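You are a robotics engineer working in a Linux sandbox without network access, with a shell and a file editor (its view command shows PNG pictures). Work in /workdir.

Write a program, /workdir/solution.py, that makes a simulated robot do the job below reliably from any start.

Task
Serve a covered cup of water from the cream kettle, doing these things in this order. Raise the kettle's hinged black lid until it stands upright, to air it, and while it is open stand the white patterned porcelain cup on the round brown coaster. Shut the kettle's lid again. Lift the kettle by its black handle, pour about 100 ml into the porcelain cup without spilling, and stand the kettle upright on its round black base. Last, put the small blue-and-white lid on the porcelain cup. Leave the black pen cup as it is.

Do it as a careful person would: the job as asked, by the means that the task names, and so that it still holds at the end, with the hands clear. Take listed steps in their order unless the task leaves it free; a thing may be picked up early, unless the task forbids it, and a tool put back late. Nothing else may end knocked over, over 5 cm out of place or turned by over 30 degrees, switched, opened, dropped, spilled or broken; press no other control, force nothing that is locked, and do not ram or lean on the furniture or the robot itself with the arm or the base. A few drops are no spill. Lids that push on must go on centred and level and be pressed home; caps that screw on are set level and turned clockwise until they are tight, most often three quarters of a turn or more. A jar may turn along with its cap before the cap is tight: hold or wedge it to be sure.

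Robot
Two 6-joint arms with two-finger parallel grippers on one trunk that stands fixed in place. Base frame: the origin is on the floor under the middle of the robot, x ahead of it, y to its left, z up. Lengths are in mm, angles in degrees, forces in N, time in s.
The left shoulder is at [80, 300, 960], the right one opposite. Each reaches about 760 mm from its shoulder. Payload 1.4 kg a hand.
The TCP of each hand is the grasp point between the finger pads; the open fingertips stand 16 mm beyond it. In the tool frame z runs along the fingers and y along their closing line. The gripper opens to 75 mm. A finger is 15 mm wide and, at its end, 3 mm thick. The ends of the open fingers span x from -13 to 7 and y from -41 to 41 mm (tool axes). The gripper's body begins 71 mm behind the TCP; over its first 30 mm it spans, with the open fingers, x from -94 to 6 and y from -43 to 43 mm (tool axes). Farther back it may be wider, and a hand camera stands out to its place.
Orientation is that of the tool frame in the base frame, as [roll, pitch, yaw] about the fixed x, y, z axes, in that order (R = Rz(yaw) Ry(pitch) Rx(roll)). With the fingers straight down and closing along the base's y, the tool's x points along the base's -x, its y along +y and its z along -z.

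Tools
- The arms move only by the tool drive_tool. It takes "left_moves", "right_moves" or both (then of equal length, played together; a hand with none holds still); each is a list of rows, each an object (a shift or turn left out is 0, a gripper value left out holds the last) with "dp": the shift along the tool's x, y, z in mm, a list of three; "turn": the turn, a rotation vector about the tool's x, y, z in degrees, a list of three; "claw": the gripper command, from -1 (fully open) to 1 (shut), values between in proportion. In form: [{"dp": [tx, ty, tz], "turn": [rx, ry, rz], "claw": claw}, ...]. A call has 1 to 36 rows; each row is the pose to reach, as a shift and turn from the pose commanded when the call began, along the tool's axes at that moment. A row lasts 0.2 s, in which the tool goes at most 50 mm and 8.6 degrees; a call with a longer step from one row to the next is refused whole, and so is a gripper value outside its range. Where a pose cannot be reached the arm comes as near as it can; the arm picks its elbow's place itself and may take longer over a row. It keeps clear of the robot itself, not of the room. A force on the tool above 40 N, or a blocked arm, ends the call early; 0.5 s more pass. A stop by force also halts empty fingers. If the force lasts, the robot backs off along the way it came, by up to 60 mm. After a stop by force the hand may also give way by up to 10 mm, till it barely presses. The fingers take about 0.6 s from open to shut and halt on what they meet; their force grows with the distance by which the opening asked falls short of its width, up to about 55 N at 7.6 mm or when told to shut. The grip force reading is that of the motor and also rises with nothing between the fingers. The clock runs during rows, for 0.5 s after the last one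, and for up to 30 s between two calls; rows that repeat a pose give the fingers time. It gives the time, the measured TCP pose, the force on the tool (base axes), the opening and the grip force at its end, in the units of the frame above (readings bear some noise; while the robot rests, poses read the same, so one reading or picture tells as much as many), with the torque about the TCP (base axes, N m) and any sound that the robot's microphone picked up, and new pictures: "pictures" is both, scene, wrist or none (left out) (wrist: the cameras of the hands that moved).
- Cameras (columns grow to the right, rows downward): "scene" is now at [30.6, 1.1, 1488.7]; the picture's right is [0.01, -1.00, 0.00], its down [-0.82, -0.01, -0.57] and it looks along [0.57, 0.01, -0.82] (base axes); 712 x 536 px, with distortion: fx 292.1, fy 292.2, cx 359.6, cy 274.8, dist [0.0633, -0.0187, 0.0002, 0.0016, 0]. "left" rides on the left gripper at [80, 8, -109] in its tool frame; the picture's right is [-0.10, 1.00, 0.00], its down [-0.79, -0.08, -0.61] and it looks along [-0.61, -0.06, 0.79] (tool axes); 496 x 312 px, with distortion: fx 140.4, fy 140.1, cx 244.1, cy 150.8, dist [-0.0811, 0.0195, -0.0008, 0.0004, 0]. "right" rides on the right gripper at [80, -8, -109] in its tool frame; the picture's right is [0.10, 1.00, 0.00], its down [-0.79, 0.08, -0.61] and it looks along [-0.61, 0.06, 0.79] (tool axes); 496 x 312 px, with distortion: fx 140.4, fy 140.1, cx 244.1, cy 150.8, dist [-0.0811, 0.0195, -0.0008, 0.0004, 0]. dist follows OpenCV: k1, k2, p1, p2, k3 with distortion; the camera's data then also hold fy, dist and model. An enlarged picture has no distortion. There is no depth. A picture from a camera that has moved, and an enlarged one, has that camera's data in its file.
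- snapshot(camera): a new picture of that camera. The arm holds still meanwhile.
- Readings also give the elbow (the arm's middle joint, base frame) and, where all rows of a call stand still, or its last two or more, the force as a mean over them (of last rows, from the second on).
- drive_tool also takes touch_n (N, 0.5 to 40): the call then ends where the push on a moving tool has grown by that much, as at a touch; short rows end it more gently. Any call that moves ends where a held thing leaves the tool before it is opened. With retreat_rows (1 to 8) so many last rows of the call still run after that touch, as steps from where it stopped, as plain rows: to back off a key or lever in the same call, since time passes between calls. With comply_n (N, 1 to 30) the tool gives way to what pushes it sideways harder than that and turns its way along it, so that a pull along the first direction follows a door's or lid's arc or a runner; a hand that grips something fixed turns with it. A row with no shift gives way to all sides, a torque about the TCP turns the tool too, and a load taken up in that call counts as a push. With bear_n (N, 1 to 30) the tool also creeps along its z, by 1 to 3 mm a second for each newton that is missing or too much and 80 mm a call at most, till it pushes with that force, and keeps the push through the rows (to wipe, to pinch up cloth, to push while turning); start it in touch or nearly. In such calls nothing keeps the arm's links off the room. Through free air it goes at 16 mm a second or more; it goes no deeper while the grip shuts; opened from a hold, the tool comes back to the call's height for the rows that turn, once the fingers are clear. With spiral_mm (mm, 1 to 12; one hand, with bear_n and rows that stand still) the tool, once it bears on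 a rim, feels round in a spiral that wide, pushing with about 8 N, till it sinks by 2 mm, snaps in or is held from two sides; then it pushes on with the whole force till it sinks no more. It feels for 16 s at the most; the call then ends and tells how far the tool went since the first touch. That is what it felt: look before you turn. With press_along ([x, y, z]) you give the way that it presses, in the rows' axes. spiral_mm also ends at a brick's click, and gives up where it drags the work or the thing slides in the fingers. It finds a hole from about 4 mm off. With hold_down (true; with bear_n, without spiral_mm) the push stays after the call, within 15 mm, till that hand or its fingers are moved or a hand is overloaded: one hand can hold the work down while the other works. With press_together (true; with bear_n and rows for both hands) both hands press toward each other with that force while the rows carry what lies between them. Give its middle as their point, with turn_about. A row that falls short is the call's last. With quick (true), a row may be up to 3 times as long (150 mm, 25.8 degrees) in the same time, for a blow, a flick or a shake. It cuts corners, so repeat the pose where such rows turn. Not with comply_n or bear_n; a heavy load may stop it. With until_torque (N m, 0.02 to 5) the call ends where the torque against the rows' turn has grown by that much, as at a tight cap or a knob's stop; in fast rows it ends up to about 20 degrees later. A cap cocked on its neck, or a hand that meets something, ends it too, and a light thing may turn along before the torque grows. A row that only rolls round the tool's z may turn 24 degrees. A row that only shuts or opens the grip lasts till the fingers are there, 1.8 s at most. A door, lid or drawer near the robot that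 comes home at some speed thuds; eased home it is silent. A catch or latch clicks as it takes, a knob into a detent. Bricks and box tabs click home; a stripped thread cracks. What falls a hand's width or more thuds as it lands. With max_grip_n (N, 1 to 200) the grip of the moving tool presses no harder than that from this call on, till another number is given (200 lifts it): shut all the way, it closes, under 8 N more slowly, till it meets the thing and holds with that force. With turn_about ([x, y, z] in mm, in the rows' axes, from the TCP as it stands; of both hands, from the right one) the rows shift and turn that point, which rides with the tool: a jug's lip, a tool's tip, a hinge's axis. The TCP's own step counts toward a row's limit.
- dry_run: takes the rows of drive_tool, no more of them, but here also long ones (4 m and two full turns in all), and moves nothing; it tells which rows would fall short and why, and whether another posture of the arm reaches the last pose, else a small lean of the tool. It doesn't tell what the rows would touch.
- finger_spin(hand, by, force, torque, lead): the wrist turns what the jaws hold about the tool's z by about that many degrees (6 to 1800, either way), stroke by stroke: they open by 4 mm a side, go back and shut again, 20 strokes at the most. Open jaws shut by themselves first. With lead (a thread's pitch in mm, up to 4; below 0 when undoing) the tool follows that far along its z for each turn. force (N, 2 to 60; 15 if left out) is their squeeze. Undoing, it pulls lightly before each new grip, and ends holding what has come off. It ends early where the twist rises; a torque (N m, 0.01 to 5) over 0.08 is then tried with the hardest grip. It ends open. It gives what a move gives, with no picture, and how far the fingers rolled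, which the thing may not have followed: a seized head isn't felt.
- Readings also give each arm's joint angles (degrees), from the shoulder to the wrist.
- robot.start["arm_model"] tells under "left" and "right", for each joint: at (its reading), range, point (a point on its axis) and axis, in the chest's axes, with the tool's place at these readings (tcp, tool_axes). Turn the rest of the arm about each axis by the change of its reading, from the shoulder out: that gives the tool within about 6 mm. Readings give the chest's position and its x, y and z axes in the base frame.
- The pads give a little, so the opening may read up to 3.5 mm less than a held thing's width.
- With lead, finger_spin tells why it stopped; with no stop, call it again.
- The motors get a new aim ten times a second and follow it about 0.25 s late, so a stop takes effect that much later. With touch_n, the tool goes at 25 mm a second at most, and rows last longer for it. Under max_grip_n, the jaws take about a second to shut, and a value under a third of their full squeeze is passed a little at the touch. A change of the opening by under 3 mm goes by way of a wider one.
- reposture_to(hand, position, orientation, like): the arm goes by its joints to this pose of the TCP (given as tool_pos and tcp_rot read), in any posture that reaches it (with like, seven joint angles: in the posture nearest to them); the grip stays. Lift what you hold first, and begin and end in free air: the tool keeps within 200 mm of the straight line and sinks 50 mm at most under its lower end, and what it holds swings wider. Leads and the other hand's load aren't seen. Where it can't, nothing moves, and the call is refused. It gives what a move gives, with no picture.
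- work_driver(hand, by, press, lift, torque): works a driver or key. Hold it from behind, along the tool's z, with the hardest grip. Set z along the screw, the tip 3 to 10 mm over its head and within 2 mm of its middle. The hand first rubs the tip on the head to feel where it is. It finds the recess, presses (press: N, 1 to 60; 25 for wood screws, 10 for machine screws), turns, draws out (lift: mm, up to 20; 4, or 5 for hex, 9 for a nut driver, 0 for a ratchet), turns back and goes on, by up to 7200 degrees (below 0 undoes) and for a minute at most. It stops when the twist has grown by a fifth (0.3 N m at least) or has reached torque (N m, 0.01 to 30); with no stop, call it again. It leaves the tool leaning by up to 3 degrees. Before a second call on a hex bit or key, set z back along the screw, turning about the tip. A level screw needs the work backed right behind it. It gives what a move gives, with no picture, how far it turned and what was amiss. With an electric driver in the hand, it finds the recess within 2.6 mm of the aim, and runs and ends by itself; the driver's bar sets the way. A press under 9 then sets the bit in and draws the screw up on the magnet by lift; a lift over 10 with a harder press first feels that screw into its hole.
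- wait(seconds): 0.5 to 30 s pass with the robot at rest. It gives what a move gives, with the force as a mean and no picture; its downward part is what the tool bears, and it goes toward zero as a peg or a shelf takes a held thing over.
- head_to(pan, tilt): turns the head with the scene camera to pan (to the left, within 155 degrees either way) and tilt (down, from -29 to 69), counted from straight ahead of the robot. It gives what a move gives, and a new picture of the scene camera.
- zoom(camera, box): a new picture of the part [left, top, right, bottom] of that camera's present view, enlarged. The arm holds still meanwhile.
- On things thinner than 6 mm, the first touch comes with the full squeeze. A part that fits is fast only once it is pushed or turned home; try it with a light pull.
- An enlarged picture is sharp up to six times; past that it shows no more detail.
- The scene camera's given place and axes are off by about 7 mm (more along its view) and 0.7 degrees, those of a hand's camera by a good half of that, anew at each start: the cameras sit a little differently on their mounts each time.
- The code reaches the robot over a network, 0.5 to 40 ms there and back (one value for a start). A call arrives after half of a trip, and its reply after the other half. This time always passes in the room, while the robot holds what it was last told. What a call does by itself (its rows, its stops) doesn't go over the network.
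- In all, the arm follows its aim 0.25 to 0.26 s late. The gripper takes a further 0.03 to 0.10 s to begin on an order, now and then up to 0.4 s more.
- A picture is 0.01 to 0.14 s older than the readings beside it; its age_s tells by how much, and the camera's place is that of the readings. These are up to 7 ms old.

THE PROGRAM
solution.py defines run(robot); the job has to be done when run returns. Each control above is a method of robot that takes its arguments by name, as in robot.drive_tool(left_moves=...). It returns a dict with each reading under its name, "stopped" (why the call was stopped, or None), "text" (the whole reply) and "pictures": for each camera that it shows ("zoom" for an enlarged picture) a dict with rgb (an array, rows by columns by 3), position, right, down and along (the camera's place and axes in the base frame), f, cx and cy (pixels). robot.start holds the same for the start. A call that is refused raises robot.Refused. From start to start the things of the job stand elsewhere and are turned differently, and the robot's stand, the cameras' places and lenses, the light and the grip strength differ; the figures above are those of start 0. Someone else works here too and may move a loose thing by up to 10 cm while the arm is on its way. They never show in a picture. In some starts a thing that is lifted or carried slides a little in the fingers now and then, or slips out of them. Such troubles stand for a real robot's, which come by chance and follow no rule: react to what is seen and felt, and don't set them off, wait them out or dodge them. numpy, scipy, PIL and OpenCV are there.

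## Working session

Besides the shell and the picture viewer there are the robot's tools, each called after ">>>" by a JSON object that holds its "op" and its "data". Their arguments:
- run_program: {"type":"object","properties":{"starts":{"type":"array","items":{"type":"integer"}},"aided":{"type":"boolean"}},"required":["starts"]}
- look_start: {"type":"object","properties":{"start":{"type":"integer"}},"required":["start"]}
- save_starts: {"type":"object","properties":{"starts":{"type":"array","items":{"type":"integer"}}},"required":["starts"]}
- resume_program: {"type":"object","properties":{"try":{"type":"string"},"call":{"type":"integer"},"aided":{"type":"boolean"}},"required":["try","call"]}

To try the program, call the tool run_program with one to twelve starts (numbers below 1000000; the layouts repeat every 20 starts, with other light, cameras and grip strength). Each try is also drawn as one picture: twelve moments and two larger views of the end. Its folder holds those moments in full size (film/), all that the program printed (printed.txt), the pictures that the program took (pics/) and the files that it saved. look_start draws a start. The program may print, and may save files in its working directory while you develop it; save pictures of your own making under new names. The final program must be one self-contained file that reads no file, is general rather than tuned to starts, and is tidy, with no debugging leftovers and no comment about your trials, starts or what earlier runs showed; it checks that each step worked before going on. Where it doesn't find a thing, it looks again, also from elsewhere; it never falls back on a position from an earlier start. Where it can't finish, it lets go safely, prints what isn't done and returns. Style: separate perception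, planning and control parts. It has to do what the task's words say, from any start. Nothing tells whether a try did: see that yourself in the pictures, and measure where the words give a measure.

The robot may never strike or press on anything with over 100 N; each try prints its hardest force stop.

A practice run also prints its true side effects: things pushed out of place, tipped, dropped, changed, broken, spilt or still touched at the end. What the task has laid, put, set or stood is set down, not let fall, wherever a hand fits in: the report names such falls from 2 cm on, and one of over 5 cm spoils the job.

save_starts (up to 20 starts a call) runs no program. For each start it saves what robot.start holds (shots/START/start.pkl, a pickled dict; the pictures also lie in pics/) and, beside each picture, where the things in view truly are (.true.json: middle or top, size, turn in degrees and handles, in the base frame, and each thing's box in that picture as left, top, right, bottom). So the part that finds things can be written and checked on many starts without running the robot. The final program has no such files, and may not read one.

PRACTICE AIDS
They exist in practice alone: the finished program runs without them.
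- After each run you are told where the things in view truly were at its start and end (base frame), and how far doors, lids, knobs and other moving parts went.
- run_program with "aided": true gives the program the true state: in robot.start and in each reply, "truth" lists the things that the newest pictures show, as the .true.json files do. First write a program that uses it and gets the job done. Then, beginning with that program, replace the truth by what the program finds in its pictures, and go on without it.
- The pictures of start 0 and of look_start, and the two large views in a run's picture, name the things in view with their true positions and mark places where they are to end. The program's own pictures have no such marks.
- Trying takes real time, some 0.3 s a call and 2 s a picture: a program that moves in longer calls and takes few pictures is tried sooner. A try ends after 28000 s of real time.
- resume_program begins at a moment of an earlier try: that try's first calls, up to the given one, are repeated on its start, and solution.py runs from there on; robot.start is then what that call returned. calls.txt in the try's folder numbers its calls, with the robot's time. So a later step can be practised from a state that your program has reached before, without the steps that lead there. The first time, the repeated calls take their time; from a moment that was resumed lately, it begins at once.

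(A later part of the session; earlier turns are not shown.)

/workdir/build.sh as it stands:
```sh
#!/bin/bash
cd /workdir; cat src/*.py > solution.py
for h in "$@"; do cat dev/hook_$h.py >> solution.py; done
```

```bash
cd /workdir && cat dev/hook_log.py dev/water.sh dev/g.py; ./build.sh log; python -c "import solution"
```

```text
# ---------------------------------------------------------------- dev: records what the eyes saw
import pickle,time as _time
np.set_printoptions(precision=1, suppress=True, linewidth=200)
LOGF=open('log.txt','w')
def say(*a): print(*a,file=LOGF,flush=True)
TNAME={'cup':'porcelain cup','base':'kettle base'}
KPTS={('kettle','centre'):(-31,0,98),('kettle','handles'):(-125,0,113),('kettle lid','pivot'):(-62,0,199),('kettle switch','pivot'):(-36,63,22)}
def true_things(truth):
    T={t['name']:t for t in truth}; out={}; a=[];b=[]; pts=dict(KPTS)
    if 'kettle lid' in T:
        out['angle']=T['kettle lid']['now']
        pts[('kettle lid','handles')]=lid_pose(Pose(np.zeros(3)),out['angle']).at(KNOB)
    for (n,k),v in pts.items():
        if n in T and k in T[n]: a.append(v); b.append(np.ravel(T[n][k]))
    if len(a)>=3:
        a=np.array(a,float); b=np.array(b,float)
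        R=Rotation.align_vectors(b-b.mean(0),a-a.mean(0))[0].as_matrix()
        out['kettle']=Pose(b.mean(0)-R@a.mean(0),R)
    for n,h in (('cup',42.5),('cup lid',16),('coaster',4),('pen cup',56)):
        t=T.get(TNAME.get(n,n))
        if t: out[n]=Pose(np.array(t['centre'])-h*UP); out[n+' tilt']=t.get('tilt',0)
    if 'kettle base' in T:
        t=T['kettle base']; out['base']=Pose(np.append(t.get('top',t.get('centre'))[:2],780.))
    return out
def plain(v):
    if isinstance(v,Pose): return ('Pose',v.p,v.R)
    if isinstance(v,Scene): return ('Scene',plain(v.things),v.lid_angle,v.eye)
    if isinstance(v,dict): return {k:plain(x) for k,x in v.items()}
    if isinstance(v,list): return [plain(x) for x in v]
    return v
TRUTH={}; PICS=[]; FITS=[]; COUNT=[0,0]
ARMS={}; _ai=Arm.__init__
def ai(s,l,side): _ai(s,l,side); ARMS[side]=s
Arm.__init__=ai
_call=Link.call
def call(s,name,**kw):
    try: r=_call(s,name,**kw)
    except Trouble as e: say('    #refused',name,e); raise
    COUNT[1]+=1
    if 'truth' in r: TRUTH.update(true_things(r['truth']))
    if name=='zoom': PICS.append(r['pictures']['zoom'])
    elif name not in('head_to','snapshot','wait'):
        side=kw.get('hand') or ('left' if 'left_moves' in kw else 'right')
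        ex=[l for l in r['text'].split('\n') if not l.startswith(('t:','left_','right_','chest','head','left joints','right joints','stops so')) and l.strip()]
        more=[]
        if name=='reposture_to':
            c=CHAINS[side]; q=c.joints(s.hand(side)); qc=c.joints(Pose(np.array(kw['position']),Rotation.from_euler('xyz',kw['orientation'],degrees=True).as_matrix()))
            A=ARMS.get(side); more=['q',np.round(q,2).tolist(),'lead',np.round(qc-q,2).tolist(),'W',A.weight,'goalerr',A.pose.p-A.goal.p]
        say('    #%d'%COUNT[1],r['t'],name[:4],side[0],np.array(r[side+'_tool_pos']),'F',np.array(r[side+'_contact_force']),'w',r[side+'_width'],r[side+'_finger_force'],r['stopped'] or '',ex or '',*more)
    return r
Link.call=call
_refine=refine
def refine(*a,**k):
    f=_refine(*a,**k); FITS.append(f); return f
def wrap(method):
    inner=getattr(Eyes,method)
    def outer(s,*a,**k):
        n0=len(PICS); del FITS[:]; res=err=None; t=_time.process_time()
        try: res=inner(s,*a,**k)
        except Trouble as e: err=e
        t=_time.process_time()-t; COUNT[0]+=1
        pics=[{q:(cv2.imencode('.png',v)[1] if q=='rgb' else v) for q,v in p.items()} for p in PICS[n0:]]; del PICS[:]
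        rd={q:v for q,v in s.link.reading.items() if q not in('pictures','truth','text')}
        pickle.dump(dict(kind=method,pics=pics,truth=plain(TRUTH),reading=rd,args=plain(list(a)),kw=plain(k),res=plain(res),shifts=dict(s.shifts)),open('d%03d_%s.pkl'%(COUNT[0],method),'wb'))
        f=(FITS[-1] if method=='confirm' and a[0]=='kettle' else max(FITS,key=lambda f:f.score)) if FITS else Fit(0.,Pose(np.zeros(3)),0.)
        out=['d%03d'%COUNT[0],rd['t'],method]+[x for x in a if isinstance(x,str)]+['%.2f/%.2f'%(f.score,f.share)]
        name=a[0] if method in('confirm','follow') else a[1] if method in('close_up','grip') else None
        if method=='confirm':
            out+=['at',f.pose.p]+(['NO'] if res is None else ['lid %.0f'%res.lid_angle] if name=='kettle' else [])
        if method in('confirm','follow') and name in TRUTH: out+=['err',f.pose.p-TRUTH[name].p]+([turn_of(f.pose.R@TRUTH[name].R.T)] if name=='kettle' else [])
        if method=='follow': out+=['moved',f.pose.p-a[1][0].p,turn_of(a[1][0].R.T@f.pose.R),'tilt %.1f'%angle_between(f.pose.R[:,2],UP),'IGNORED' if res is None else '']
        if method=='close_up':
            H=s.link.hand(a[0]); out+=['moved',f.pose.at(a[2].inverse().at(H.p))-H.p,turn_of(f.pose.R@a[2].R.T)]
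        if method=='grip' and res is None: out+=['IGNORED']
        if method=='grip' and res: out+=['tcp',res.p,'turn',turn_of(res.R@a[2].R.T),'w',s.link.width(a[0])]
        if method=='calibrate': out+=[s.shifts[a[0]]]
        if method=='water':
            if 'kettle' in TRUTH: out+=['tilt %.1f'%angle_between(TRUTH['kettle'].R[:,2],UP)]
            out+=[res]
        say(*out,'%.1fs'%t,err or '')
        if err: raise err
        return res
    setattr(Eyes,method,outer)
for _m in ('calibrate','confirm','close_up','grip','follow','water'): wrap(_m)
_print=print
def print(*a,**k):
    _print(*a,**k)
    if 'file' not in k: _print('>>>',*a,file=LOGF,flush=True)
for r in runs/$1_*; do echo -n "${r:9} "; grep ' water ' $r/log.txt | awk '{if($8>0||p>0)printf "%s/%.0f ", $7,$8; p=$8; c=$4}END{print c}'; done
# usage: g.py RUNGLOB cols w ids... : pictures with the fitted outline
exec(open('/workdir/dev/data.py').read())
ims=[];lab=[]
for a in sys.argv[3:]:
    if 's' in a: run=a; continue
    f=glob.glob('/workdir/runs/%s/d%03d_*.pkl'%(run,int(a)))[0]; d=rec(f); A=[fancy(x) for x in d['args']]; k=d['kind']; res=d['res']
    cam=A[0] if k in('grip','close_up','water','calibrate') else 'scene'
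    if k=='confirm' and len(A)>3: cam=A[3]
    sh=d['shifts'][cam] if cam=='scene' else hand(d,cam).R@d['shifts'][cam]
    v=View(d['pics'][0],sh); ang=0
    if cam!='scene': h=hand(d,cam); v.blockers=np.vstack([placed(h,finger_balls(d['reading'][cam+'_width'])),placed(h,PALM[2:4])])
    if k=='grip': name=A[1]; pose=h@(res or A[2]).inverse()
    elif k=='close_up': name=A[1]; pose=res or A[2]; ang=A[4] if len(A)>4 else 0
    elif k=='follow': name=A[0]; pose=res or fancy(A[1][0])
    elif k=='confirm': name=A[0]; pose=res.things[name] if res else A[1]; ang=res.lid_angle if res else A[2].lid_angle
    else: name=None
    ims.append(overlay(v,in_sight(v,shape_of(name,ang),pose),1,crop=False) if name else d['pics'][0]['rgb']); lab.append(f.split('/')[-1][:-4])
sheet(ims,int(sys.argv[1]),int(sys.argv[2]),labels=lab)
```

>>> {"op": "run_program", "data": {"starts": [21,23,25,26,27,31,32,33,38,39,24,34], "aided": true}}

```text
start 21: the program ran to its end; ended at 611 s after 650 calls; force stops 0; side effects: none; picture: runs/037_start21/film.png
truly, at the start (base frame, mm): kettle lid middle [661.0, 67.0, 979.0], turned to -0.0 degrees (shut 0.0, open 82.0); porcelain cup middle [731.0, -277.0, 823.0], turned -78.0 degrees; coaster middle [556.0, -150.0, 784.0], turned -180.0 degrees; kettle middle [660.0, 39.0, 878.0], turned -90.0 degrees; kettle base top [750.0, -110.0, 797.0], turned 90.0 degrees; cup lid middle [473.0, -291.0, 796.0], turned -108.0 degrees; pen cup middle [565.0, -435.0, 836.0], turned -90.0 degrees; receipt pad middle [498.0, 513.0, 798.0], turned -98.0 degrees; envelope middle [500.0, 511.0, 794.0], turned -105.0 degrees; envelope middle [501.0, 509.0, 790.0], turned -110.0 degrees; notebook middle [565.0, -485.0, 783.0],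 turned -90.0 degrees; paper stack middle [634.0, 515.0, 784.0], turned -93.0 degrees; kettle switch middle [563.0, 15.0, 802.0], turned to -0.0 degrees (shut 0.0, open 14.0); tissue roll middle [655.0, 562.0, 839.0], turned -90.0 degrees; brass windmill middle [685.0, -550.0, 921.0], turned -125.0 degrees; windmill rotor middle [672.0, -541.0, 1011.0], turned to 0.0 degrees (shut 0.0, open 360.0)
truly, at the end (base frame, mm): kettle lid middle [750.0, -112.0, 995.0], turned to -0.0 degrees (shut 0.0, open 82.0); porcelain cup middle [562.0, -147.0, 830.0], turned -83.0 degrees; coaster middle [556.0, -150.0, 784.0], turned -180.0 degrees; kettle middle [750.0, -140.0, 894.0], turned -89.0 degrees; cup lid middle [473.0, -295.0, 796.0], turned -108.0 degrees; receipt pad middle [498.0, 513.0, 798.0], turned -98.0 degrees; envelope middle [500.0, 511.0, 794.0], turned -105.0 degrees; envelope middle [501.0, 509.0, 790.0], turned -110.0 degrees; pen cup middle [565.0, -435.0, 836.0], turned -90.0 degrees; notebook middle [565.0, -485.0, 783.0], turned -90.0 degrees
truly, parts that move: kettle lid turns from 0 (shut) to 82 (open) degrees: -0 at the start, -0 to 82 on the way, -0 at the end; kettle switch turns from 0 (shut) to 14 (open) degrees: -0 at the start, -0 to -0 on the way, 0 at the end; windmill rotor turns from 0 (shut) to 360 (open) degrees: 0 at the start, 0 to 0 on the way, 0 at the end; remote cooler key slides from 0 (shut) to 3 (open) mm: -0 at the start, -0 to -0 on the way, -0 at the end; right top desk drawer slides from 0 (shut) to 360 (open) mm: 0 at the start, 0 to 0 on the way, 0 at the end
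While trying to raise the kettle's lid: the kettle lid is not in the fingers, which are 36 mm apart.
While trying to raise the kettle's lid: the kettle lid is not in the fingers, which are 36 mm apart.
While trying to raise the kettle's lid: the kettle lid is not in the fingers, which are 36 mm apart.
While trying to raise the kettle's lid: the kettle lid is not in the fingers, which are 36 mm apart.
While trying to stand the cup on the coaster: the cup is not in the fingers, which are 21 mm apart.
While trying to stand the cup on the coaster: the cup is not in the fingers, which are 24 mm apart.
While trying to stand the cup on the coaster: the cup is not in the fingers, which are 24 mm apart.
While trying to stand the cup on the coaster: the cup is not in the fingers, which are 24 mm apart.
While trying to stand the cup on the coaster: the cup is not in the fingers, which are 24 mm apart.
While trying to shut the kettle's lid: the kettle lid is not in the fingers, which are 33 mm apart.
While trying to put the lid on the cup: the cup lid is not in the fingers, which are 32 mm apart.
While trying to put the lid on the cup: the cup lid is not in the fingers, which are 33 mm apart.
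While trying to put the lid on the cup: the cup lid is not in the fingers, which are 33 mm apart.
While trying to put the lid on the cup: the cup lid is not in the fingers, which are 33 mm apart.
While trying to put the lid on the cup: the cup lid is not in the fingers, which are 33 mm apart.
While trying to put the lid on the cup: the cup lid is not in the fingers, which are 33 mm apart.
Stopped, because 6 tries to put the lid on the cup failed. Not done: put the lid on the cup.

start 23: the program ran to its end; ended at 318 s after 283 calls; force stops 0; side effects: none; picture: runs/037_start23/film.png
truly, at the start (base frame, mm): kettle lid middle [661.0, 317.0, 979.0], turned to -0.0 degrees (shut 0.0, open 82.0); porcelain cup middle [626.0, 38.0, 823.0], turned 7.0 degrees; coaster middle [480.0, 161.0, 784.0], turned -138.0 degrees; kettle middle [660.0, 289.0, 878.0], turned -90.0 degrees; kettle base top [790.0, 74.0, 797.0], turned 180.0 degrees; cup lid middle [516.0, -15.0, 796.0], turned 9.0 degrees; kettle switch middle [563.0, 265.0, 802.0], turned to -0.0 degrees (shut 0.0, open 14.0); notebook middle [565.0, -235.0, 783.0], turned -90.0 degrees; pen cup middle [565.0, -185.0, 836.0], turned -90.0 degrees; brass windmill middle [685.0, -300.0, 921.0], turned -125.0 degrees; windmill rotor middle [672.0, -291.0, 1011.0], turned to 0.0 degrees (shut 0.0, open 360.0); guardian lion middle [785.0, -404.0, 907.0], turned 2.0 degrees; sample album middle [825.0, -350.0, 807.0], turned -93.0 degrees
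truly, at the end (base frame, mm): kettle lid middle [662.0, 264.0, 1036.0], turned to 81.9 degrees (shut 0.0, open 82.0); porcelain cup middle [482.0, 165.0, 830.0], turned 42.0 degrees; coaster middle [480.0, 161.0, 784.0], turned -138.0 degrees; kettle middle [661.0, 286.0, 878.0], turned -89.0 degrees; kettle base top [790.0, 74.0, 797.0], turned 180.0 degrees; cup lid middle [516.0, -15.0, 796.0], turned 9.0 degrees; kettle switch middle [565.0, 260.0, 802.0], turned to 0.0 degrees (shut 0.0, open 14.0); pen cup middle [565.0, -185.0, 836.0], turned -90.0 degrees; notebook middle [565.0, -235.0, 783.0], turned -90.0 degrees; windmill rotor middle [672.0, -291.0, 1011.0], turned to 0.0 degrees (shut 0.0, open 360.0)
truly, parts that move: kettle lid turns from 0 (shut) to 82 (open) degrees: -0 at the start, -0 to 82 on the way, 81.9 at the end; kettle switch turns from 0 (shut) to 14 (open) degrees: -0 at the start, -0 to -0 on the way, 0 at the end; windmill rotor turns from 0 (shut) to 360 (open) degrees: 0 at the start, 0 to 0 on the way, 0 at the end; right top desk drawer slides from 0 (shut) to 360 (open) mm: 0 at the start, 0 to 0 on the way, 0 at the end; remote cooler key slides from 0 (shut) to 3 (open) mm: -0 at the start, -0 to -0 on the way, -0 at the end
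While trying to stand the cup on the coaster: the cup is not in the fingers, which are 17 mm apart.
While trying to stand the cup on the coaster: the cup is not in the fingers, which are 24 mm apart.
While trying to stand the cup on the coaster: the cup is not in the fingers, which are 24 mm apart.
While trying to shut the kettle's lid: the kettle lid is not in the fingers, which are 36 mm apart.
While trying to shut the kettle's lid: the kettle lid is not in the fingers, which are 30 mm apart.
While trying to shut the kettle's lid: the kettle lid is not in the fingers, which are 36 mm apart.
While trying to shut the kettle's lid: the kettle lid is not in the fingers, which are 31 mm apart.
While trying to shut the kettle's lid: the kettle lid is not in the fingers, which are 36 mm apart.
While trying to shut the kettle's lid: the kettle lid is not in the fingers, which are 30 mm apart.
Stopped, because 6 tries to shut the kettle's lid failed. Not done: shut the kettle's lid; pour the water; stand the kettle on its base; put the lid on the cup.

start 25: the program ran to its end; ended at 181 s after 170 calls; force stops 0; side effects: none; picture: runs/037_start25/film.png
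truly, at the start (base frame, mm): kettle lid middle [661.0, 117.0, 979.0], turned to -0.0 degrees (shut 0.0, open 82.0); porcelain cup middle [698.0, -235.0, 823.0], turned 35.0 degrees; coaster middle [550.0, -80.0, 784.0], turned -90.0 degrees; kettle middle [660.0, 89.0, 878.0], turned -90.0 degrees; kettle base top [750.0, -60.0, 797.0], turned 90.0 degrees; cup lid middle [518.0, -214.0, 796.0], turned 8.0 degrees; pen cup middle [565.0, -385.0, 836.0], turned -90.0 degrees; notebook middle [565.0, -435.0, 783.0], turned -90.0 degrees; receipt pad middle [498.0, 563.0, 798.0], turned -98.0 degrees; envelope middle [500.0, 561.0, 794.0], turned -105.0 degrees; envelope middle [501.0, 559.0, 790.0], turned -110.0 degrees; kettle switch middle [563.0, 65.0, 802.0], turned to -0.0 degrees (shut 0.0, open 14.0); brass windmill middle [685.0, -500.0, 921.0], turned -125.0 degrees; windmill rotor middle [672.0, -491.0, 1011.0], turned to 0.0 degrees (shut 0.0, open 360.0); paper stack middle [634.0, 565.0, 784.0], turned -93.0 degrees; tissue roll middle [655.0, 612.0, 839.0], turned -90.0 degrees
truly, at the end (base frame, mm): kettle lid middle [660.0, 66.0, 1036.0], turned to 82.0 degrees (shut 0.0, open 82.0); porcelain cup middle [749.0, -211.0, 823.0], turned 35.0 degrees; coaster middle [550.0, -80.0, 784.0], turned -90.0 degrees; kettle middle [659.0, 88.0, 878.0], turned -89.0 degrees; kettle base top [750.0, -60.0, 797.0], turned 90.0 degrees; cup lid middle [518.0, -214.0, 796.0], turned 8.0 degrees; pen cup middle [565.0, -385.0, 836.0], turned -90.0 degrees; receipt pad middle [498.0, 563.0, 798.0], turned -98.0 degrees; envelope middle [500.0, 561.0, 794.0], turned -105.0 degrees; envelope middle [501.0, 559.0, 790.0], turned -110.0 degrees; notebook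 middle [565.0, -435.0, 783.0], turned -90.0 degrees; windmill rotor middle [672.0, -491.0, 1011.0], turned to 0.0 degrees (shut 0.0, open 360.0)
truly, parts that move: kettle lid turns from 0 (shut) to 82 (open) degrees: -0 at the start, -0 to 82 on the way, 82 at the end; kettle switch turns from 0 (shut) to 14 (open) degrees: -0 at the start, -0 to -0 on the way, 0 at the end; windmill rotor turns from 0 (shut) to 360 (open) degrees: 0 at the start, 0 to 0 on the way, 0 at the end; right top desk drawer slides from 0 (shut) to 360 (open) mm: 0 at the start, 0 to 0 on the way, 0 at the end; remote cooler key slides from 0 (shut) to 3 (open) mm: -0 at the start, -0 to -0 on the way, -0 at the end
While trying to stand the cup on the coaster: the cup is not in the fingers, which are 24 mm apart.
While trying to stand the cup on the coaster: the cup is not in the fingers, which are 25 mm apart.
While trying to stand the cup on the coaster: the cup is not in the fingers, which are 24 mm apart.
While trying to stand the cup on the coaster: the cup is not in the fingers, which are 24 mm apart.
While trying to stand the cup on the coaster: the cup is not in the fingers, which are 21 mm apart.
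While trying to stand the cup on the coaster: the cup is not in the fingers, which are 16 mm apart.
Stopped, because 6 tries to stand the cup on the coaster failed. Not done: stand the cup on the coaster; shut the kettle's lid; pour the water; stand the kettle on its base; put the lid on the cup.

start 26: the program ran to its end; ended at 148 s after 141 calls; force stops 0; side effects: none; picture: runs/037_start26/film.png
truly, at the start (base frame, mm): kettle lid middle [711.0, 267.0, 979.0], turned to -0.0 degrees (shut 0.0, open 82.0); porcelain cup middle [664.0, -100.0, 823.0], turned 47.0 degrees; coaster middle [551.0, 41.0, 784.0], turned -10.0 degrees; kettle middle [710.0, 239.0, 878.0], turned -90.0 degrees; kettle base top [800.0, 90.0, 797.0], turned 90.0 degrees; cup lid middle [527.0, -96.0, 796.0], turned 109.0 degrees; pen cup middle [615.0, -235.0, 836.0], turned -90.0 degrees; notebook middle [615.0, -285.0, 783.0], turned -90.0 degrees; kettle switch middle [613.0, 215.0, 802.0], turned to -0.0 degrees (shut 0.0, open 14.0); brass windmill middle [735.0, -350.0, 921.0], turned -125.0 degrees; windmill rotor middle [722.0, -341.0, 1011.0], turned to 0.0 degrees (shut 0.0, open 360.0); wide desk drawer middle [713.0, 365.0, 667.0], slid to 0.0 (shut 0.0, open 320.0); right shallow desk drawer middle [735.0, -245.0, 661.0], slid to 0.0 (shut 0.0, open 360.0)
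truly, at the end (base frame, mm): kettle lid middle [711.0, 267.0, 979.0], turned to -0.0 degrees (shut 0.0, open 82.0); porcelain cup middle [664.0, -100.0, 823.0], turned 47.0 degrees; coaster middle [551.0, 41.0, 784.0], turned -10.0 degrees; kettle middle [710.0, 239.0, 878.0], turned -90.0 degrees; kettle base top [800.0, 90.0, 797.0], turned 90.0 degrees; cup lid middle [527.0, -96.0, 796.0], turned 109.0 degrees
truly, parts that move: kettle lid turns from 0 (shut) to 82 (open) degrees: -0 at the start, -0 to -0 on the way, -0 at the end; kettle switch turns from 0 (shut) to 14 (open) degrees: -0 at the start, -0 to -0 on the way, 0 at the end; windmill rotor turns from 0 (shut) to 360 (open) degrees: 0 at the start, 0 to 0 on the way, 0 at the end; wide desk drawer slides from 0 (shut) to 320 (open) mm: 0 at the start, 0 to 0 on the way, 0 at the end; right shallow desk drawer slides from 0 (shut) to 360 (open) mm: 0 at the start, 0 to 0 on the way, 0 at the end
While trying to raise the kettle's lid: the kettle lid is not in the fingers, which are 36 mm apart.
While trying to raise the kettle's lid: the kettle lid is not in the fingers, which are 36 mm apart.
While trying to raise the kettle's lid: the kettle lid is not in the fingers, which are 33 mm apart.
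While trying to raise the kettle's lid: the kettle lid is not in the fingers, which are 35 mm apart.
While trying to raise the kettle's lid: the kettle lid is not in the fingers, which are 33 mm apart.
While trying to raise the kettle's lid: the kettle lid is not in the fingers, which are 36 mm apart.
Stopped, because 6 tries to raise the kettle's lid failed. Not done: raise the kettle's lid; stand the cup on the coaster; shut the kettle's lid; pour the water; stand the kettle on its base; put the lid on the cup.

start 27: the program ran to its end; ended at 226 s after 210 calls; force stops 0; side effects: none; picture: runs/037_start27/film.png
truly, at the start (base frame, mm): kettle lid middle [711.0, 267.0, 979.0], turned to -0.0 degrees (shut 0.0, open 82.0); porcelain cup middle [729.0, -81.0, 823.0], turned 67.0 degrees; coaster middle [529.0, 158.0, 784.0], turned -3.0 degrees; kettle middle [710.0, 239.0, 878.0], turned -90.0 degrees; kettle base top [800.0, 90.0, 797.0], turned 90.0 degrees; cup lid middle [553.0, -68.0, 796.0], turned -113.0 degrees; pen cup middle [615.0, -235.0, 836.0], turned -90.0 degrees; notebook middle [615.0, -285.0, 783.0], turned -90.0 degrees; kettle switch middle [613.0, 215.0, 802.0], turned to -0.0 degrees (shut 0.0, open 14.0); brass windmill middle [735.0, -350.0, 921.0], turned -125.0 degrees; windmill rotor middle [722.0, -341.0, 1011.0], turned to 0.0 degrees (shut 0.0, open 360.0)
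truly, at the end (base frame, mm): kettle lid middle [708.0, 213.0, 1036.0], turned to 82.0 degrees (shut 0.0, open 82.0); porcelain cup middle [732.0, -80.0, 823.0], turned 67.0 degrees; coaster middle [529.0, 158.0, 784.0], turned -3.0 degrees; kettle middle [709.0, 234.0, 878.0], turned -93.0 degrees; kettle base top [800.0, 90.0, 797.0], turned 90.0 degrees; cup lid middle [553.0, -68.0, 796.0], turned -113.0 degrees
truly, parts that move: kettle lid turns from 0 (shut) to 82 (open) degrees: -0 at the start, -0 to 82 on the way, 82 at the end; kettle switch turns from 0 (shut) to 14 (open) degrees: -0 at the start, -0 to -0 on the way, 0 at the end; windmill rotor turns from 0 (shut) to 360 (open) degrees: 0 at the start, 0 to 0 on the way, 0 at the end; right top desk drawer slides from 0 (shut) to 360 (open) mm: 0 at the start, 0 to 0 on the way, 0 at the end
While trying to raise the kettle's lid: the kettle lid is not in the fingers, which are 30 mm apart.
While trying to raise the kettle's lid: the kettle lid is not in the fingers, which are 35 mm apart.
While trying to stand the cup on the coaster: the cup is not in the fingers, which are 20 mm apart.
While trying to stand the cup on the coaster: the cup is not in the fingers, which are 16 mm apart.
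While trying to stand the cup on the coaster: the cup is not in the fingers, which are 24 mm apart.
While trying to stand the cup on the coaster: the cup is not in the fingers, which are 24 mm apart.
While trying to stand the cup on the coaster: the cup is not in the fingers, which are 24 mm apart.
While trying to stand the cup on the coaster: the cup is not in the fingers, which are 24 mm apart.
Stopped, because 6 tries to stand the cup on the coaster failed. Not done: stand the cup on the coaster; shut the kettle's lid; pour the water; stand the kettle on its base; put the lid on the cup.

start 31: the program ran to its end; ended at 441 s after 493 calls; force stops 0; side effects: none; picture: runs/037_start31/film.png
truly, at the start (base frame, mm): kettle lid middle [711.0, 67.0, 979.0], turned to -0.0 degrees (shut 0.0, open 82.0); porcelain cup middle [676.0, -264.0, 823.0], turned -173.0 degrees; coaster middle [539.0, -68.0, 784.0], turned 97.0 degrees; kettle middle [710.0, 39.0, 878.0], turned -90.0 degrees; kettle base top [800.0, -110.0, 797.0], turned 90.0 degrees; cup lid middle [550.0, -194.0, 796.0], turned 86.0 degrees; pen cup middle [615.0, -435.0, 836.0], turned -90.0 degrees; receipt pad middle [548.0, 513.0, 798.0], turned -98.0 degrees; envelope middle [550.0, 511.0, 794.0], turned -105.0 degrees; envelope middle [551.0, 509.0, 790.0], turned -110.0 degrees; notebook middle [615.0, -485.0, 783.0], turned -90.0 degrees; kettle switch middle [613.0, 15.0, 802.0], turned to -0.0 degrees (shut 0.0, open 14.0); paper stack middle [684.0, 515.0, 784.0], turned -93.0 degrees; tissue roll middle [705.0, 562.0, 839.0], turned -90.0 degrees; brass windmill middle [735.0, -550.0, 921.0], turned -125.0 degrees; windmill rotor middle [722.0, -541.0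, 1011.0], turned to 0.0 degrees (shut 0.0, open 360.0)
truly, at the end (base frame, mm): kettle lid middle [799.0, -114.0, 995.0], turned to -0.0 degrees (shut 0.0, open 82.0); porcelain cup middle [542.0, -67.0, 830.0], turned -155.0 degrees; coaster middle [539.0, -68.0, 784.0], turned 97.0 degrees; kettle middle [788.0, -140.0, 894.0], turned -110.0 degrees; cup lid middle [549.0, -190.0, 796.0], turned 86.0 degrees; receipt pad middle [548.0, 513.0, 798.0], turned -98.0 degrees; envelope middle [550.0, 511.0, 794.0], turned -105.0 degrees; envelope middle [551.0, 509.0, 790.0], turned -110.0 degrees; pen cup middle [615.0, -435.0, 836.0], turned -90.0 degrees
truly, parts that move: kettle lid turns from 0 (shut) to 82 (open) degrees: -0 at the start, -0 to 82 on the way, -0 at the end; kettle switch turns from 0 (shut) to 14 (open) degrees: -0 at the start, -0 to -0 on the way, 0 at the end; windmill rotor turns from 0 (shut) to 360 (open) degrees: 0 at the start, 0 to 0 on the way, 0 at the end; right shallow desk drawer slides from 0 (shut) to 360 (open) mm: 0 at the start, 0 to 0 on the way, 0 at the end; right top desk drawer slides from 0 (shut) to 360 (open) mm: 0 at the start, 0 to 0 on the way, 0 at the end; remote cooler key slides from 0 (shut) to 3 (open) mm: -0 at the start, -0 to -0 on the way, -0 at the end
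While trying to stand the cup on the coaster: the cup is not in the fingers, which are 20 mm apart.
While trying to shut the kettle's lid: the kettle lid is not in the fingers, which are 33 mm apart.
While trying to put the lid on the cup: the cup lid is not in the fingers, which are 28 mm apart.
While trying to put the lid on the cup: the cup lid is not in the fingers, which are 27 mm apart.
While trying to put the lid on the cup: the cup lid is not in the fingers, which are 25 mm apart.
While trying to put the lid on the cup: the cup lid is not in the fingers, which are 24 mm apart.
While trying to put the lid on the cup: the cup lid is not in the fingers, which are 28 mm apart.
While trying to put the lid on the cup: the cup lid is not in the fingers, which are 29 mm apart.
Stopped, because 6 tries to put the lid on the cup failed. Not done: put the lid on the cup.

start 32: the program ran to its end; ended at 169 s after 162 calls; force stops 0; side effects: none; picture: runs/037_start32/film.png
truly, at the start (base frame, mm): kettle lid middle [535.0, -89.0, 979.0], turned to -0.0 degrees (shut 0.0, open 82.0); porcelain cup middle [503.0, -275.0, 823.0], turned -73.0 degrees; coaster middle [351.0, -244.0, 784.0], turned 88.0 degrees; kettle middle [535.0, -61.0, 878.0], turned 91.0 degrees; cup lid middle [340.0, -372.0, 796.0], turned 104.0 degrees; receipt pad middle [348.0, 413.0, 798.0], turned -98.0 degrees; envelope middle [350.0, 411.0, 794.0], turned -105.0 degrees; envelope middle [351.0, 409.0, 790.0], turned -110.0 degrees; paper stack middle [484.0, 415.0, 784.0], turned -93.0 degrees; tissue roll middle [505.0, 462.0, 839.0], turned -90.0 degrees; pen cup middle [415.0, -535.0, 836.0], turned -90.0 degrees; balm bottle middle [665.0, 350.0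, 832.0], turned -90.0 degrees; desk thermometer middle [685.0, 309.0, 908.0], turned -89.0 degrees; notebook middle [415.0, -585.0, 783.0], turned -90.0 degrees; bull figurine middle [717.0, 234.0, 862.0], turned -80.0 degrees; tape dispenser middle [670.0, 465.0, 816.0], turned -85.0 degrees
truly, at the end (base frame, mm): kettle lid middle [535.0, -89.0, 979.0], turned to -0.0 degrees (shut 0.0, open 82.0); porcelain cup middle [503.0, -275.0, 823.0], turned -73.0 degrees; coaster middle [351.0, -244.0, 784.0], turned 88.0 degrees; kettle middle [535.0, -61.0, 878.0], turned 91.0 degrees; kettle base top [724.0, -219.0, 797.0], turned -88.0 degrees; cup lid middle [340.0, -372.0, 796.0], turned 104.0 degrees; receipt pad middle [348.0, 413.0, 798.0], turned -98.0 degrees; envelope middle [350.0, 411.0, 794.0], turned -105.0 degrees; envelope middle [351.0, 409.0, 790.0], turned -110.0 degrees; pen cup middle [415.0, -535.0, 836.0], turned -90.0 degrees; ribbon box middle [327.0, 690.0, 972.0], turned -88.0 degrees; top plastic drawer middle [426.0, 653.0, 973.0], slid to 0.0 (shut 0.0, open 220.0); tissue roll middle [505.0, 462.0, 839.0], turned -90.0 degrees; ribbon box middle [327.0, 690.0, 889.0], turned -91.0 degrees; paper stack middle [484.0, 415.0, 784.0], turned -93.0 degrees; drawer tower middle [435.0, 653.0, 915.0], turned -90.0 degrees
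truly, parts that move: kettle lid turns from 0 (shut) to 82 (open) degrees: -0 at the start, -0 to -0 on the way, -0 at the end; top plastic drawer slides from 0 (shut) to 220 (open) mm: 0 at the start, 0 to 0 on the way, 0 at the end; middle plastic drawer slides from 0 (shut) to 220 (open) mm: 0 at the start, 0 to 0 on the way, 0 at the end; windmill rotor turns from 0 (shut) to 360 (open) degrees: 0 at the start, 0 to 0 on the way, 0 at the end; kettle switch turns from 0 (shut) to 14 (open) degrees: -0 at the start, -0 to -0 on the way, 0 at the end
While trying to raise the kettle's lid: the kettle lid is not in the fingers, which are 37 mm apart.
While trying to raise the kettle's lid: the kettle lid is not in the fingers, which are 36 mm apart.
While trying to raise the kettle's lid: the kettle lid is not in the fingers, which are 37 mm apart.
While trying to raise the kettle's lid: the kettle lid is not in the fingers, which are 33 mm apart.
While trying to raise the kettle's lid: the kettle lid is not in the fingers, which are 36 mm apart.
While trying to raise the kettle's lid: the kettle lid is not in the fingers, which are 36 mm apart.
Stopped, because 6 tries to raise the kettle's lid failed. Not done: raise the kettle's lid; stand the cup on the coaster; shut the kettle's lid; pour the water; stand the kettle on its base; put the lid on the cup.

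start 33: the program ran to its end; ended at 321 s after 283 calls; force stops 0; side effects: none; picture: runs/037_start33/film.png
truly, at the start (base frame, mm): kettle lid middle [711.0, 67.0, 979.0], turned to -0.0 degrees (shut 0.0, open 82.0); porcelain cup middle [734.0, -268.0, 823.0], turned 21.0 degrees; coaster middle [537.0, -108.0, 784.0], turned 97.0 degrees; kettle middle [710.0, 39.0, 878.0], turned -90.0 degrees; kettle base top [800.0, -110.0, 797.0], turned 90.0 degrees; cup lid middle [557.0, -269.0, 796.0], turned 0.0 degrees; pen cup middle [615.0, -435.0, 836.0], turned -90.0 degrees; receipt pad middle [548.0, 513.0, 798.0], turned -98.0 degrees; envelope middle [550.0, 511.0, 794.0], turned -105.0 degrees; envelope middle [551.0, 509.0, 790.0], turned -110.0 degrees; notebook middle [615.0, -485.0, 783.0], turned -90.0 degrees; kettle switch middle [613.0, 15.0, 802.0], turned to -0.0 degrees (shut 0.0, open 14.0); paper stack middle [684.0, 515.0, 784.0], turned -93.0 degrees; tissue roll middle [705.0, 562.0, 839.0], turned -90.0 degrees; brass windmill middle [735.0, -550.0, 921.0], turned -125.0 degrees; windmill rotor middle [722.0, -541.0, 1011.0], turned to 0.0 degrees (shut 0.0, open 360.0)
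truly, at the end (base frame, mm): kettle lid middle [709.0, 15.0, 1036.0], turned to 82.0 degrees (shut 0.0, open 82.0); porcelain cup middle [542.0, -105.0, 830.0], turned 46.0 degrees; coaster middle [537.0, -108.0, 784.0], turned 97.0 degrees; kettle middle [710.0, 37.0, 878.0], turned -92.0 degrees; kettle base top [800.0, -110.0, 797.0], turned 90.0 degrees; cup lid middle [557.0, -269.0, 796.0], turned 0.0 degrees; receipt pad middle [548.0, 513.0, 798.0], turned -98.0 degrees; envelope middle [550.0, 511.0, 794.0], turned -105.0 degrees; envelope middle [551.0, 509.0, 790.0], turned -110.0 degrees; pen cup middle [615.0, -435.0, 836.0], turned -90.0 degrees
truly, parts that move: kettle lid turns from 0 (shut) to 82 (open) degrees: -0 at the start, -0 to 82 on the way, 82 at the end; kettle switch turns from 0 (shut) to 14 (open) degrees: -0 at the start, -0 to -0 on the way, 0 at the end; windmill rotor turns from 0 (shut) to 360 (open) degrees: 0 at the start, 0 to 0 on the way, 0 at the end; right shallow desk drawer slides from 0 (shut) to 360 (open) mm: 0 at the start, 0 to 0 on the way, 0 at the end
While trying to stand the cup on the coaster: the cup is not in the fingers, which are 25 mm apart.
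While trying to stand the cup on the coaster: the cup is not in the fingers, which are 20 mm apart.
While trying to stand the cup on the coaster: the right hand's camera does not find the cup.
While trying to shut the kettle's lid: the right arm does not reach.
While trying to shut the kettle's lid: the kettle lid is not in the fingers, which are 36 mm apart.
While trying to shut the kettle's lid: the kettle lid is not in the fingers, which are 33 mm apart.
While trying to shut the kettle's lid: the kettle lid is not in the fingers, which are 36 mm apart.
While trying to shut the kettle's lid: the right arm does not reach.
While trying to shut the kettle's lid: the kettle lid is not in the fingers, which are 33 mm apart.
Stopped, because 6 tries to shut the kettle's lid failed. Not done: shut the kettle's lid; pour the water; stand the kettle on its base; put the lid on the cup.

start 38: the program ran to its end; ended at 214 s after 198 calls; force stops 0; side effects: none; picture: runs/037_start38/film.png
truly, at the start (base frame, mm): kettle lid middle [711.0, 67.0, 979.0], turned to -0.0 degrees (shut 0.0, open 82.0); porcelain cup middle [747.0, -291.0, 823.0], turned 48.0 degrees; coaster middle [531.0, -105.0, 784.0], turned -27.0 degrees; kettle middle [710.0, 39.0, 878.0], turned -90.0 degrees; kettle base top [800.0, -110.0, 797.0], turned 90.0 degrees; cup lid middle [581.0, -281.0, 796.0], turned -8.0 degrees; pen cup middle [615.0, -435.0, 836.0], turned -90.0 degrees; receipt pad middle [548.0, 513.0, 798.0], turned -98.0 degrees; envelope middle [550.0, 511.0, 794.0], turned -105.0 degrees; envelope middle [551.0, 509.0, 790.0], turned -110.0 degrees; notebook middle [615.0, -485.0, 783.0], turned -90.0 degrees; kettle switch middle [613.0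, 15.0, 802.0], turned to -0.0 degrees (shut 0.0, open 14.0); paper stack middle [684.0, 515.0, 784.0], turned -93.0 degrees; tissue roll middle [705.0, 562.0, 839.0], turned -90.0 degrees; brass windmill middle [735.0, -550.0, 921.0], turned -125.0 degrees; windmill rotor middle [722.0, -541.0, 1011.0], turned to 0.0 degrees (shut 0.0, open 360.0)
truly, at the end (base frame, mm): kettle lid middle [710.0, 15.0, 1036.0], turned to 82.0 degrees (shut 0.0, open 82.0); porcelain cup middle [735.0, -331.0, 823.0], turned 44.0 degrees; coaster middle [531.0, -105.0, 784.0], turned -27.0 degrees; kettle middle [710.0, 37.0, 878.0], turned -92.0 degrees; kettle base top [800.0, -110.0, 797.0], turned 90.0 degrees; cup lid middle [581.0, -281.0, 796.0], turned -8.0 degrees; receipt pad middle [548.0, 513.0, 798.0], turned -98.0 degrees; envelope middle [550.0, 511.0, 794.0], turned -105.0 degrees; envelope middle [551.0, 509.0, 790.0], turned -110.0 degrees; pen cup middle [615.0, -435.0, 836.0], turned -90.0 degrees
truly, parts that move: kettle lid turns from 0 (shut) to 82 (open) degrees: -0 at the start, -0 to 82 on the way, 82 at the end; kettle switch turns from 0 (shut) to 14 (open) degrees: -0 at the start, -0 to -0 on the way, 0 at the end; windmill rotor turns from 0 (shut) to 360 (open) degrees: 0 at the start, 0 to 0 on the way, 0 at the end
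While trying to raise the kettle's lid: the kettle lid is not in the fingers, which are 36 mm apart.
While trying to stand the cup on the coaster: the cup has been moved.
While trying to stand the cup on the coaster: the cup is not in the fingers, which are 21 mm apart.
While trying to stand the cup on the coaster: the cup is not in the fingers, which are 24 mm apart.
While trying to stand the cup on the coaster: the cup is not in the fingers, which are 22 mm apart.
While trying to stand the cup on the coaster: the cup is not in the fingers, which are 24 mm apart.
While trying to stand the cup on the coaster: the cup is not in the fingers, which are 19 mm apart.
Stopped, because 6 tries to stand the cup on the coaster failed. Not done: stand the cup on the coaster; shut the kettle's lid; pour the water; stand the kettle on its base; put the lid on the cup.

start 39: the program ran to its end; ended at 183 s after 173 calls; force stops 0; side effects: none; picture: runs/037_start39/film.png
truly, at the start (base frame, mm): kettle lid middle [661.0, 117.0, 979.0], turned to -0.0 degrees (shut 0.0, open 82.0); porcelain cup middle [714.0, -247.0, 823.0], turned 152.0 degrees; coaster middle [550.0, -80.0, 784.0], turned -90.0 degrees; kettle middle [660.0, 89.0, 878.0], turned -90.0 degrees; kettle base top [750.0, -60.0, 797.0], turned 90.0 degrees; cup lid middle [482.0, -242.0, 796.0], turned -27.0 degrees; pen cup middle [565.0, -385.0, 836.0], turned -90.0 degrees; notebook middle [565.0, -435.0, 783.0], turned -90.0 degrees; receipt pad middle [498.0, 563.0, 798.0], turned -98.0 degrees; envelope middle [500.0, 561.0, 794.0], turned -105.0 degrees; envelope middle [501.0, 559.0, 790.0], turned -110.0 degrees; kettle switch middle [563.0, 65.0, 802.0], turned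 to -0.0 degrees (shut 0.0, open 14.0); brass windmill middle [685.0, -500.0, 921.0], turned -125.0 degrees; windmill rotor middle [672.0, -491.0, 1011.0], turned to 0.0 degrees (shut 0.0, open 360.0); paper stack middle [634.0, 565.0, 784.0], turned -93.0 degrees; tissue roll middle [655.0, 612.0, 839.0], turned -90.0 degrees
truly, at the end (base frame, mm): kettle lid middle [658.0, 64.0, 1036.0], turned to 81.8 degrees (shut 0.0, open 82.0); porcelain cup middle [697.0, -254.0, 823.0], turned 151.0 degrees; coaster middle [550.0, -80.0, 784.0], turned -90.0 degrees; kettle middle [659.0, 86.0, 878.0], turned -93.0 degrees; kettle base top [750.0, -60.0, 797.0], turned 90.0 degrees; cup lid middle [482.0, -242.0, 796.0], turned -27.0 degrees; pen cup middle [565.0, -385.0, 836.0], turned -90.0 degrees; receipt pad middle [498.0, 563.0, 798.0], turned -98.0 degrees; envelope middle [500.0, 561.0, 794.0], turned -105.0 degrees; envelope middle [501.0, 559.0, 790.0], turned -110.0 degrees; notebook middle [565.0, -435.0, 783.0], turned -90.0 degrees; windmill rotor middle [672.0, -491.0, 1011.0], turned to 0.0 degrees (shut 0.0, open 360.0)
truly, parts that move: kettle lid turns from 0 (shut) to 82 (open) degrees: -0 at the start, -0 to 82 on the way, 81.8 at the end; kettle switch turns from 0 (shut) to 14 (open) degrees: -0 at the start, -0 to -0 on the way, 0 at the end; windmill rotor turns from 0 (shut) to 360 (open) degrees: 0 at the start, 0 to 0 on the way, 0 at the end
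While trying to stand the cup on the coaster: the cup is not in the fingers, which are 20 mm apart.
While trying to stand the cup on the coaster: the cup is not in the fingers, which are 24 mm apart.
While trying to stand the cup on the coaster: the cup is not in the fingers, which are 19 mm apart.
While trying to stand the cup on the coaster: the cup is not in the fingers, which are 25 mm apart.
While trying to stand the cup on the coaster: the cup is not in the fingers, which are 24 mm apart.
While trying to stand the cup on the coaster: the cup is not in the fingers, which are 17 mm apart.
Stopped, because 6 tries to stand the cup on the coaster failed. Not done: stand the cup on the coaster; shut the kettle's lid; pour the water; stand the kettle on its base; put the lid on the cup.

start 24: the program ran to its end; ended at 199 s after 193 calls; force stops 0; side effects: none; picture: runs/037_start24/film.png
truly, at the start (base frame, mm): kettle lid middle [661.0, 167.0, 979.0], turned to -0.0 degrees (shut 0.0, open 82.0); porcelain cup middle [634.0, -179.0, 823.0], turned -77.0 degrees; coaster middle [550.0, -30.0, 784.0], turned -90.0 degrees; kettle middle [660.0, 139.0, 878.0], turned -90.0 degrees; kettle base top [750.0, -10.0, 797.0], turned 90.0 degrees; cup lid middle [500.0, -150.0, 796.0], turned 4.0 degrees; pen cup middle [565.0, -335.0, 836.0], turned -90.0 degrees; notebook middle [565.0, -385.0, 783.0], turned -90.0 degrees; kettle switch middle [563.0, 115.0, 802.0], turned to -0.0 degrees (shut 0.0, open 14.0); brass windmill middle [685.0, -450.0, 921.0], turned -125.0 degrees; windmill rotor middle [672.0, -441.0, 1011.0], turned to 0.0 degrees (shut 0.0, open 360.0); envelope middle [501.0, 609.0, 790.0], turned -110.0 degrees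; envelope middle [500.0, 611.0, 794.0], turned -105.0 degrees; receipt pad middle [498.0, 613.0, 798.0], turned -98.0 degrees; paper stack middle [634.0, 615.0, 784.0], turned -93.0 degrees; tissue roll middle [655.0, 662.0, 839.0], turned -90.0 degrees
truly, at the end (base frame, mm): kettle lid middle [662.0, 114.0, 1036.0], turned to 82.0 degrees (shut 0.0, open 82.0); porcelain cup middle [665.0, -224.0, 823.0], turned -62.0 degrees; coaster middle [550.0, -30.0, 784.0], turned -90.0 degrees; kettle middle [661.0, 136.0, 878.0], turned -88.0 degrees; kettle base top [750.0, -10.0, 797.0], turned 90.0 degrees; cup lid middle [500.0, -150.0, 796.0], turned 4.0 degrees; pen cup middle [565.0, -335.0, 836.0], turned -90.0 degrees; notebook middle [565.0, -385.0, 783.0], turned -90.0 degrees; receipt pad middle [498.0, 613.0, 798.0], turned -98.0 degrees; envelope middle [500.0, 611.0, 794.0], turned -105.0 degrees; envelope middle [501.0, 609.0, 790.0], turned -110.0 degrees; windmill rotor middle [672.0, -441.0, 1011.0], turned to 0.0 degrees (shut 0.0, open 360.0)
truly, parts that move: kettle lid turns from 0 (shut) to 82 (open) degrees: -0 at the start, -0 to 82 on the way, 82 at the end; kettle switch turns from 0 (shut) to 14 (open) degrees: -0 at the start, -0 to -0 on the way, 0 at the end; windmill rotor turns from 0 (shut) to 360 (open) degrees: 0 at the start, 0 to 0 on the way, 0 at the end; right top desk drawer slides from 0 (shut) to 360 (open) mm: 0 at the start, 0 to 0 on the way, 0 at the end
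While trying to raise the kettle's lid: the kettle lid is not in the fingers, which are 36 mm apart.
While trying to stand the cup on the coaster: the cup has been moved.
While trying to stand the cup on the coaster: the cup is not in the fingers, which are 21 mm apart.
While trying to stand the cup on the coaster: the cup is not in the fingers, which are 24 mm apart.
While trying to stand the cup on the coaster: the cup is not in the fingers, which are 20 mm apart.
While trying to stand the cup on the coaster: the cup is not in the fingers, which are 24 mm apart.
While trying to stand the cup on the coaster: the cup is not in the fingers, which are 24 mm apart.
Stopped, because 6 tries to stand the cup on the coaster failed. Not done: stand the cup on the coaster; shut the kettle's lid; pour the water; stand the kettle on its base; put the lid on the cup.

start 34: the program ran to its end; ended at 157 s after 146 calls; force stops 0; side effects: none; picture: runs/037_start34/film.png
truly, at the start (base frame, mm): kettle lid middle [711.0, 67.0, 979.0], turned to -0.0 degrees (shut 0.0, open 82.0); porcelain cup middle [765.0, -258.0, 823.0], turned 174.0 degrees; coaster middle [528.0, -121.0, 784.0], turned -142.0 degrees; kettle middle [710.0, 39.0, 878.0], turned -90.0 degrees; kettle base top [800.0, -110.0, 797.0], turned 90.0 degrees; cup lid middle [575.0, -276.0, 796.0], turned 7.0 degrees; pen cup middle [615.0, -435.0, 836.0], turned -90.0 degrees; receipt pad middle [548.0, 513.0, 798.0], turned -98.0 degrees; envelope middle [550.0, 511.0, 794.0], turned -105.0 degrees; envelope middle [551.0, 509.0, 790.0], turned -110.0 degrees; notebook middle [615.0, -485.0, 783.0], turned -90.0 degrees; kettle switch middle [613.0, 15.0, 802.0], turned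 to -0.0 degrees (shut 0.0, open 14.0); paper stack middle [684.0, 515.0, 784.0], turned -93.0 degrees; tissue roll middle [705.0, 562.0, 839.0], turned -90.0 degrees; brass windmill middle [735.0, -550.0, 921.0], turned -125.0 degrees; windmill rotor middle [722.0, -541.0, 1011.0], turned to 0.0 degrees (shut 0.0, open 360.0)
truly, at the end (base frame, mm): kettle lid middle [711.0, 67.0, 979.0], turned to -0.0 degrees (shut 0.0, open 82.0); porcelain cup middle [765.0, -258.0, 823.0], turned 174.0 degrees; coaster middle [528.0, -121.0, 784.0], turned -142.0 degrees; kettle middle [710.0, 39.0, 878.0], turned -90.0 degrees; kettle base top [800.0, -110.0, 797.0], turned 90.0 degrees; cup lid middle [575.0, -276.0, 796.0], turned 7.0 degrees; receipt pad middle [548.0, 513.0, 798.0], turned -98.0 degrees; envelope middle [550.0, 511.0, 794.0], turned -105.0 degrees; envelope middle [551.0, 509.0, 790.0], turned -110.0 degrees; pen cup middle [615.0, -435.0, 836.0], turned -90.0 degrees
truly, parts that move: kettle lid turns from 0 (shut) to 82 (open) degrees: -0 at the start, -0 to -0 on the way, -0 at the end; kettle switch turns from 0 (shut) to 14 (open) degrees: -0 at the start, -0 to -0 on the way, 0 at the end; windmill rotor turns from 0 (shut) to 360 (open) degrees: 0 at the start, 0 to 0 on the way, 0 at the end; right shallow desk drawer slides from 0 (shut) to 360 (open) mm: 0 at the start, 0 to 0 on the way, 0 at the end
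While trying to raise the kettle's lid: the kettle lid is not in the fingers, which are 36 mm apart.
While trying to raise the kettle's lid: the kettle lid is not in the fingers, which are 36 mm apart.
While trying to raise the kettle's lid: the kettle lid is not in the fingers, which are 36 mm apart.
While trying to raise the kettle's lid: the kettle lid is not in the fingers, which are 36 mm apart.
While trying to raise the kettle's lid: the kettle lid is not in the fingers, which are 33 mm apart.
While trying to raise the kettle's lid: the kettle lid is not in the fingers, which are 36 mm apart.
Stopped, because 6 tries to raise the kettle's lid failed. Not done: raise the kettle's lid; stand the cup on the coaster; shut the kettle's lid; pour the water; stand the kettle on its base; put the lid on the cup.
```

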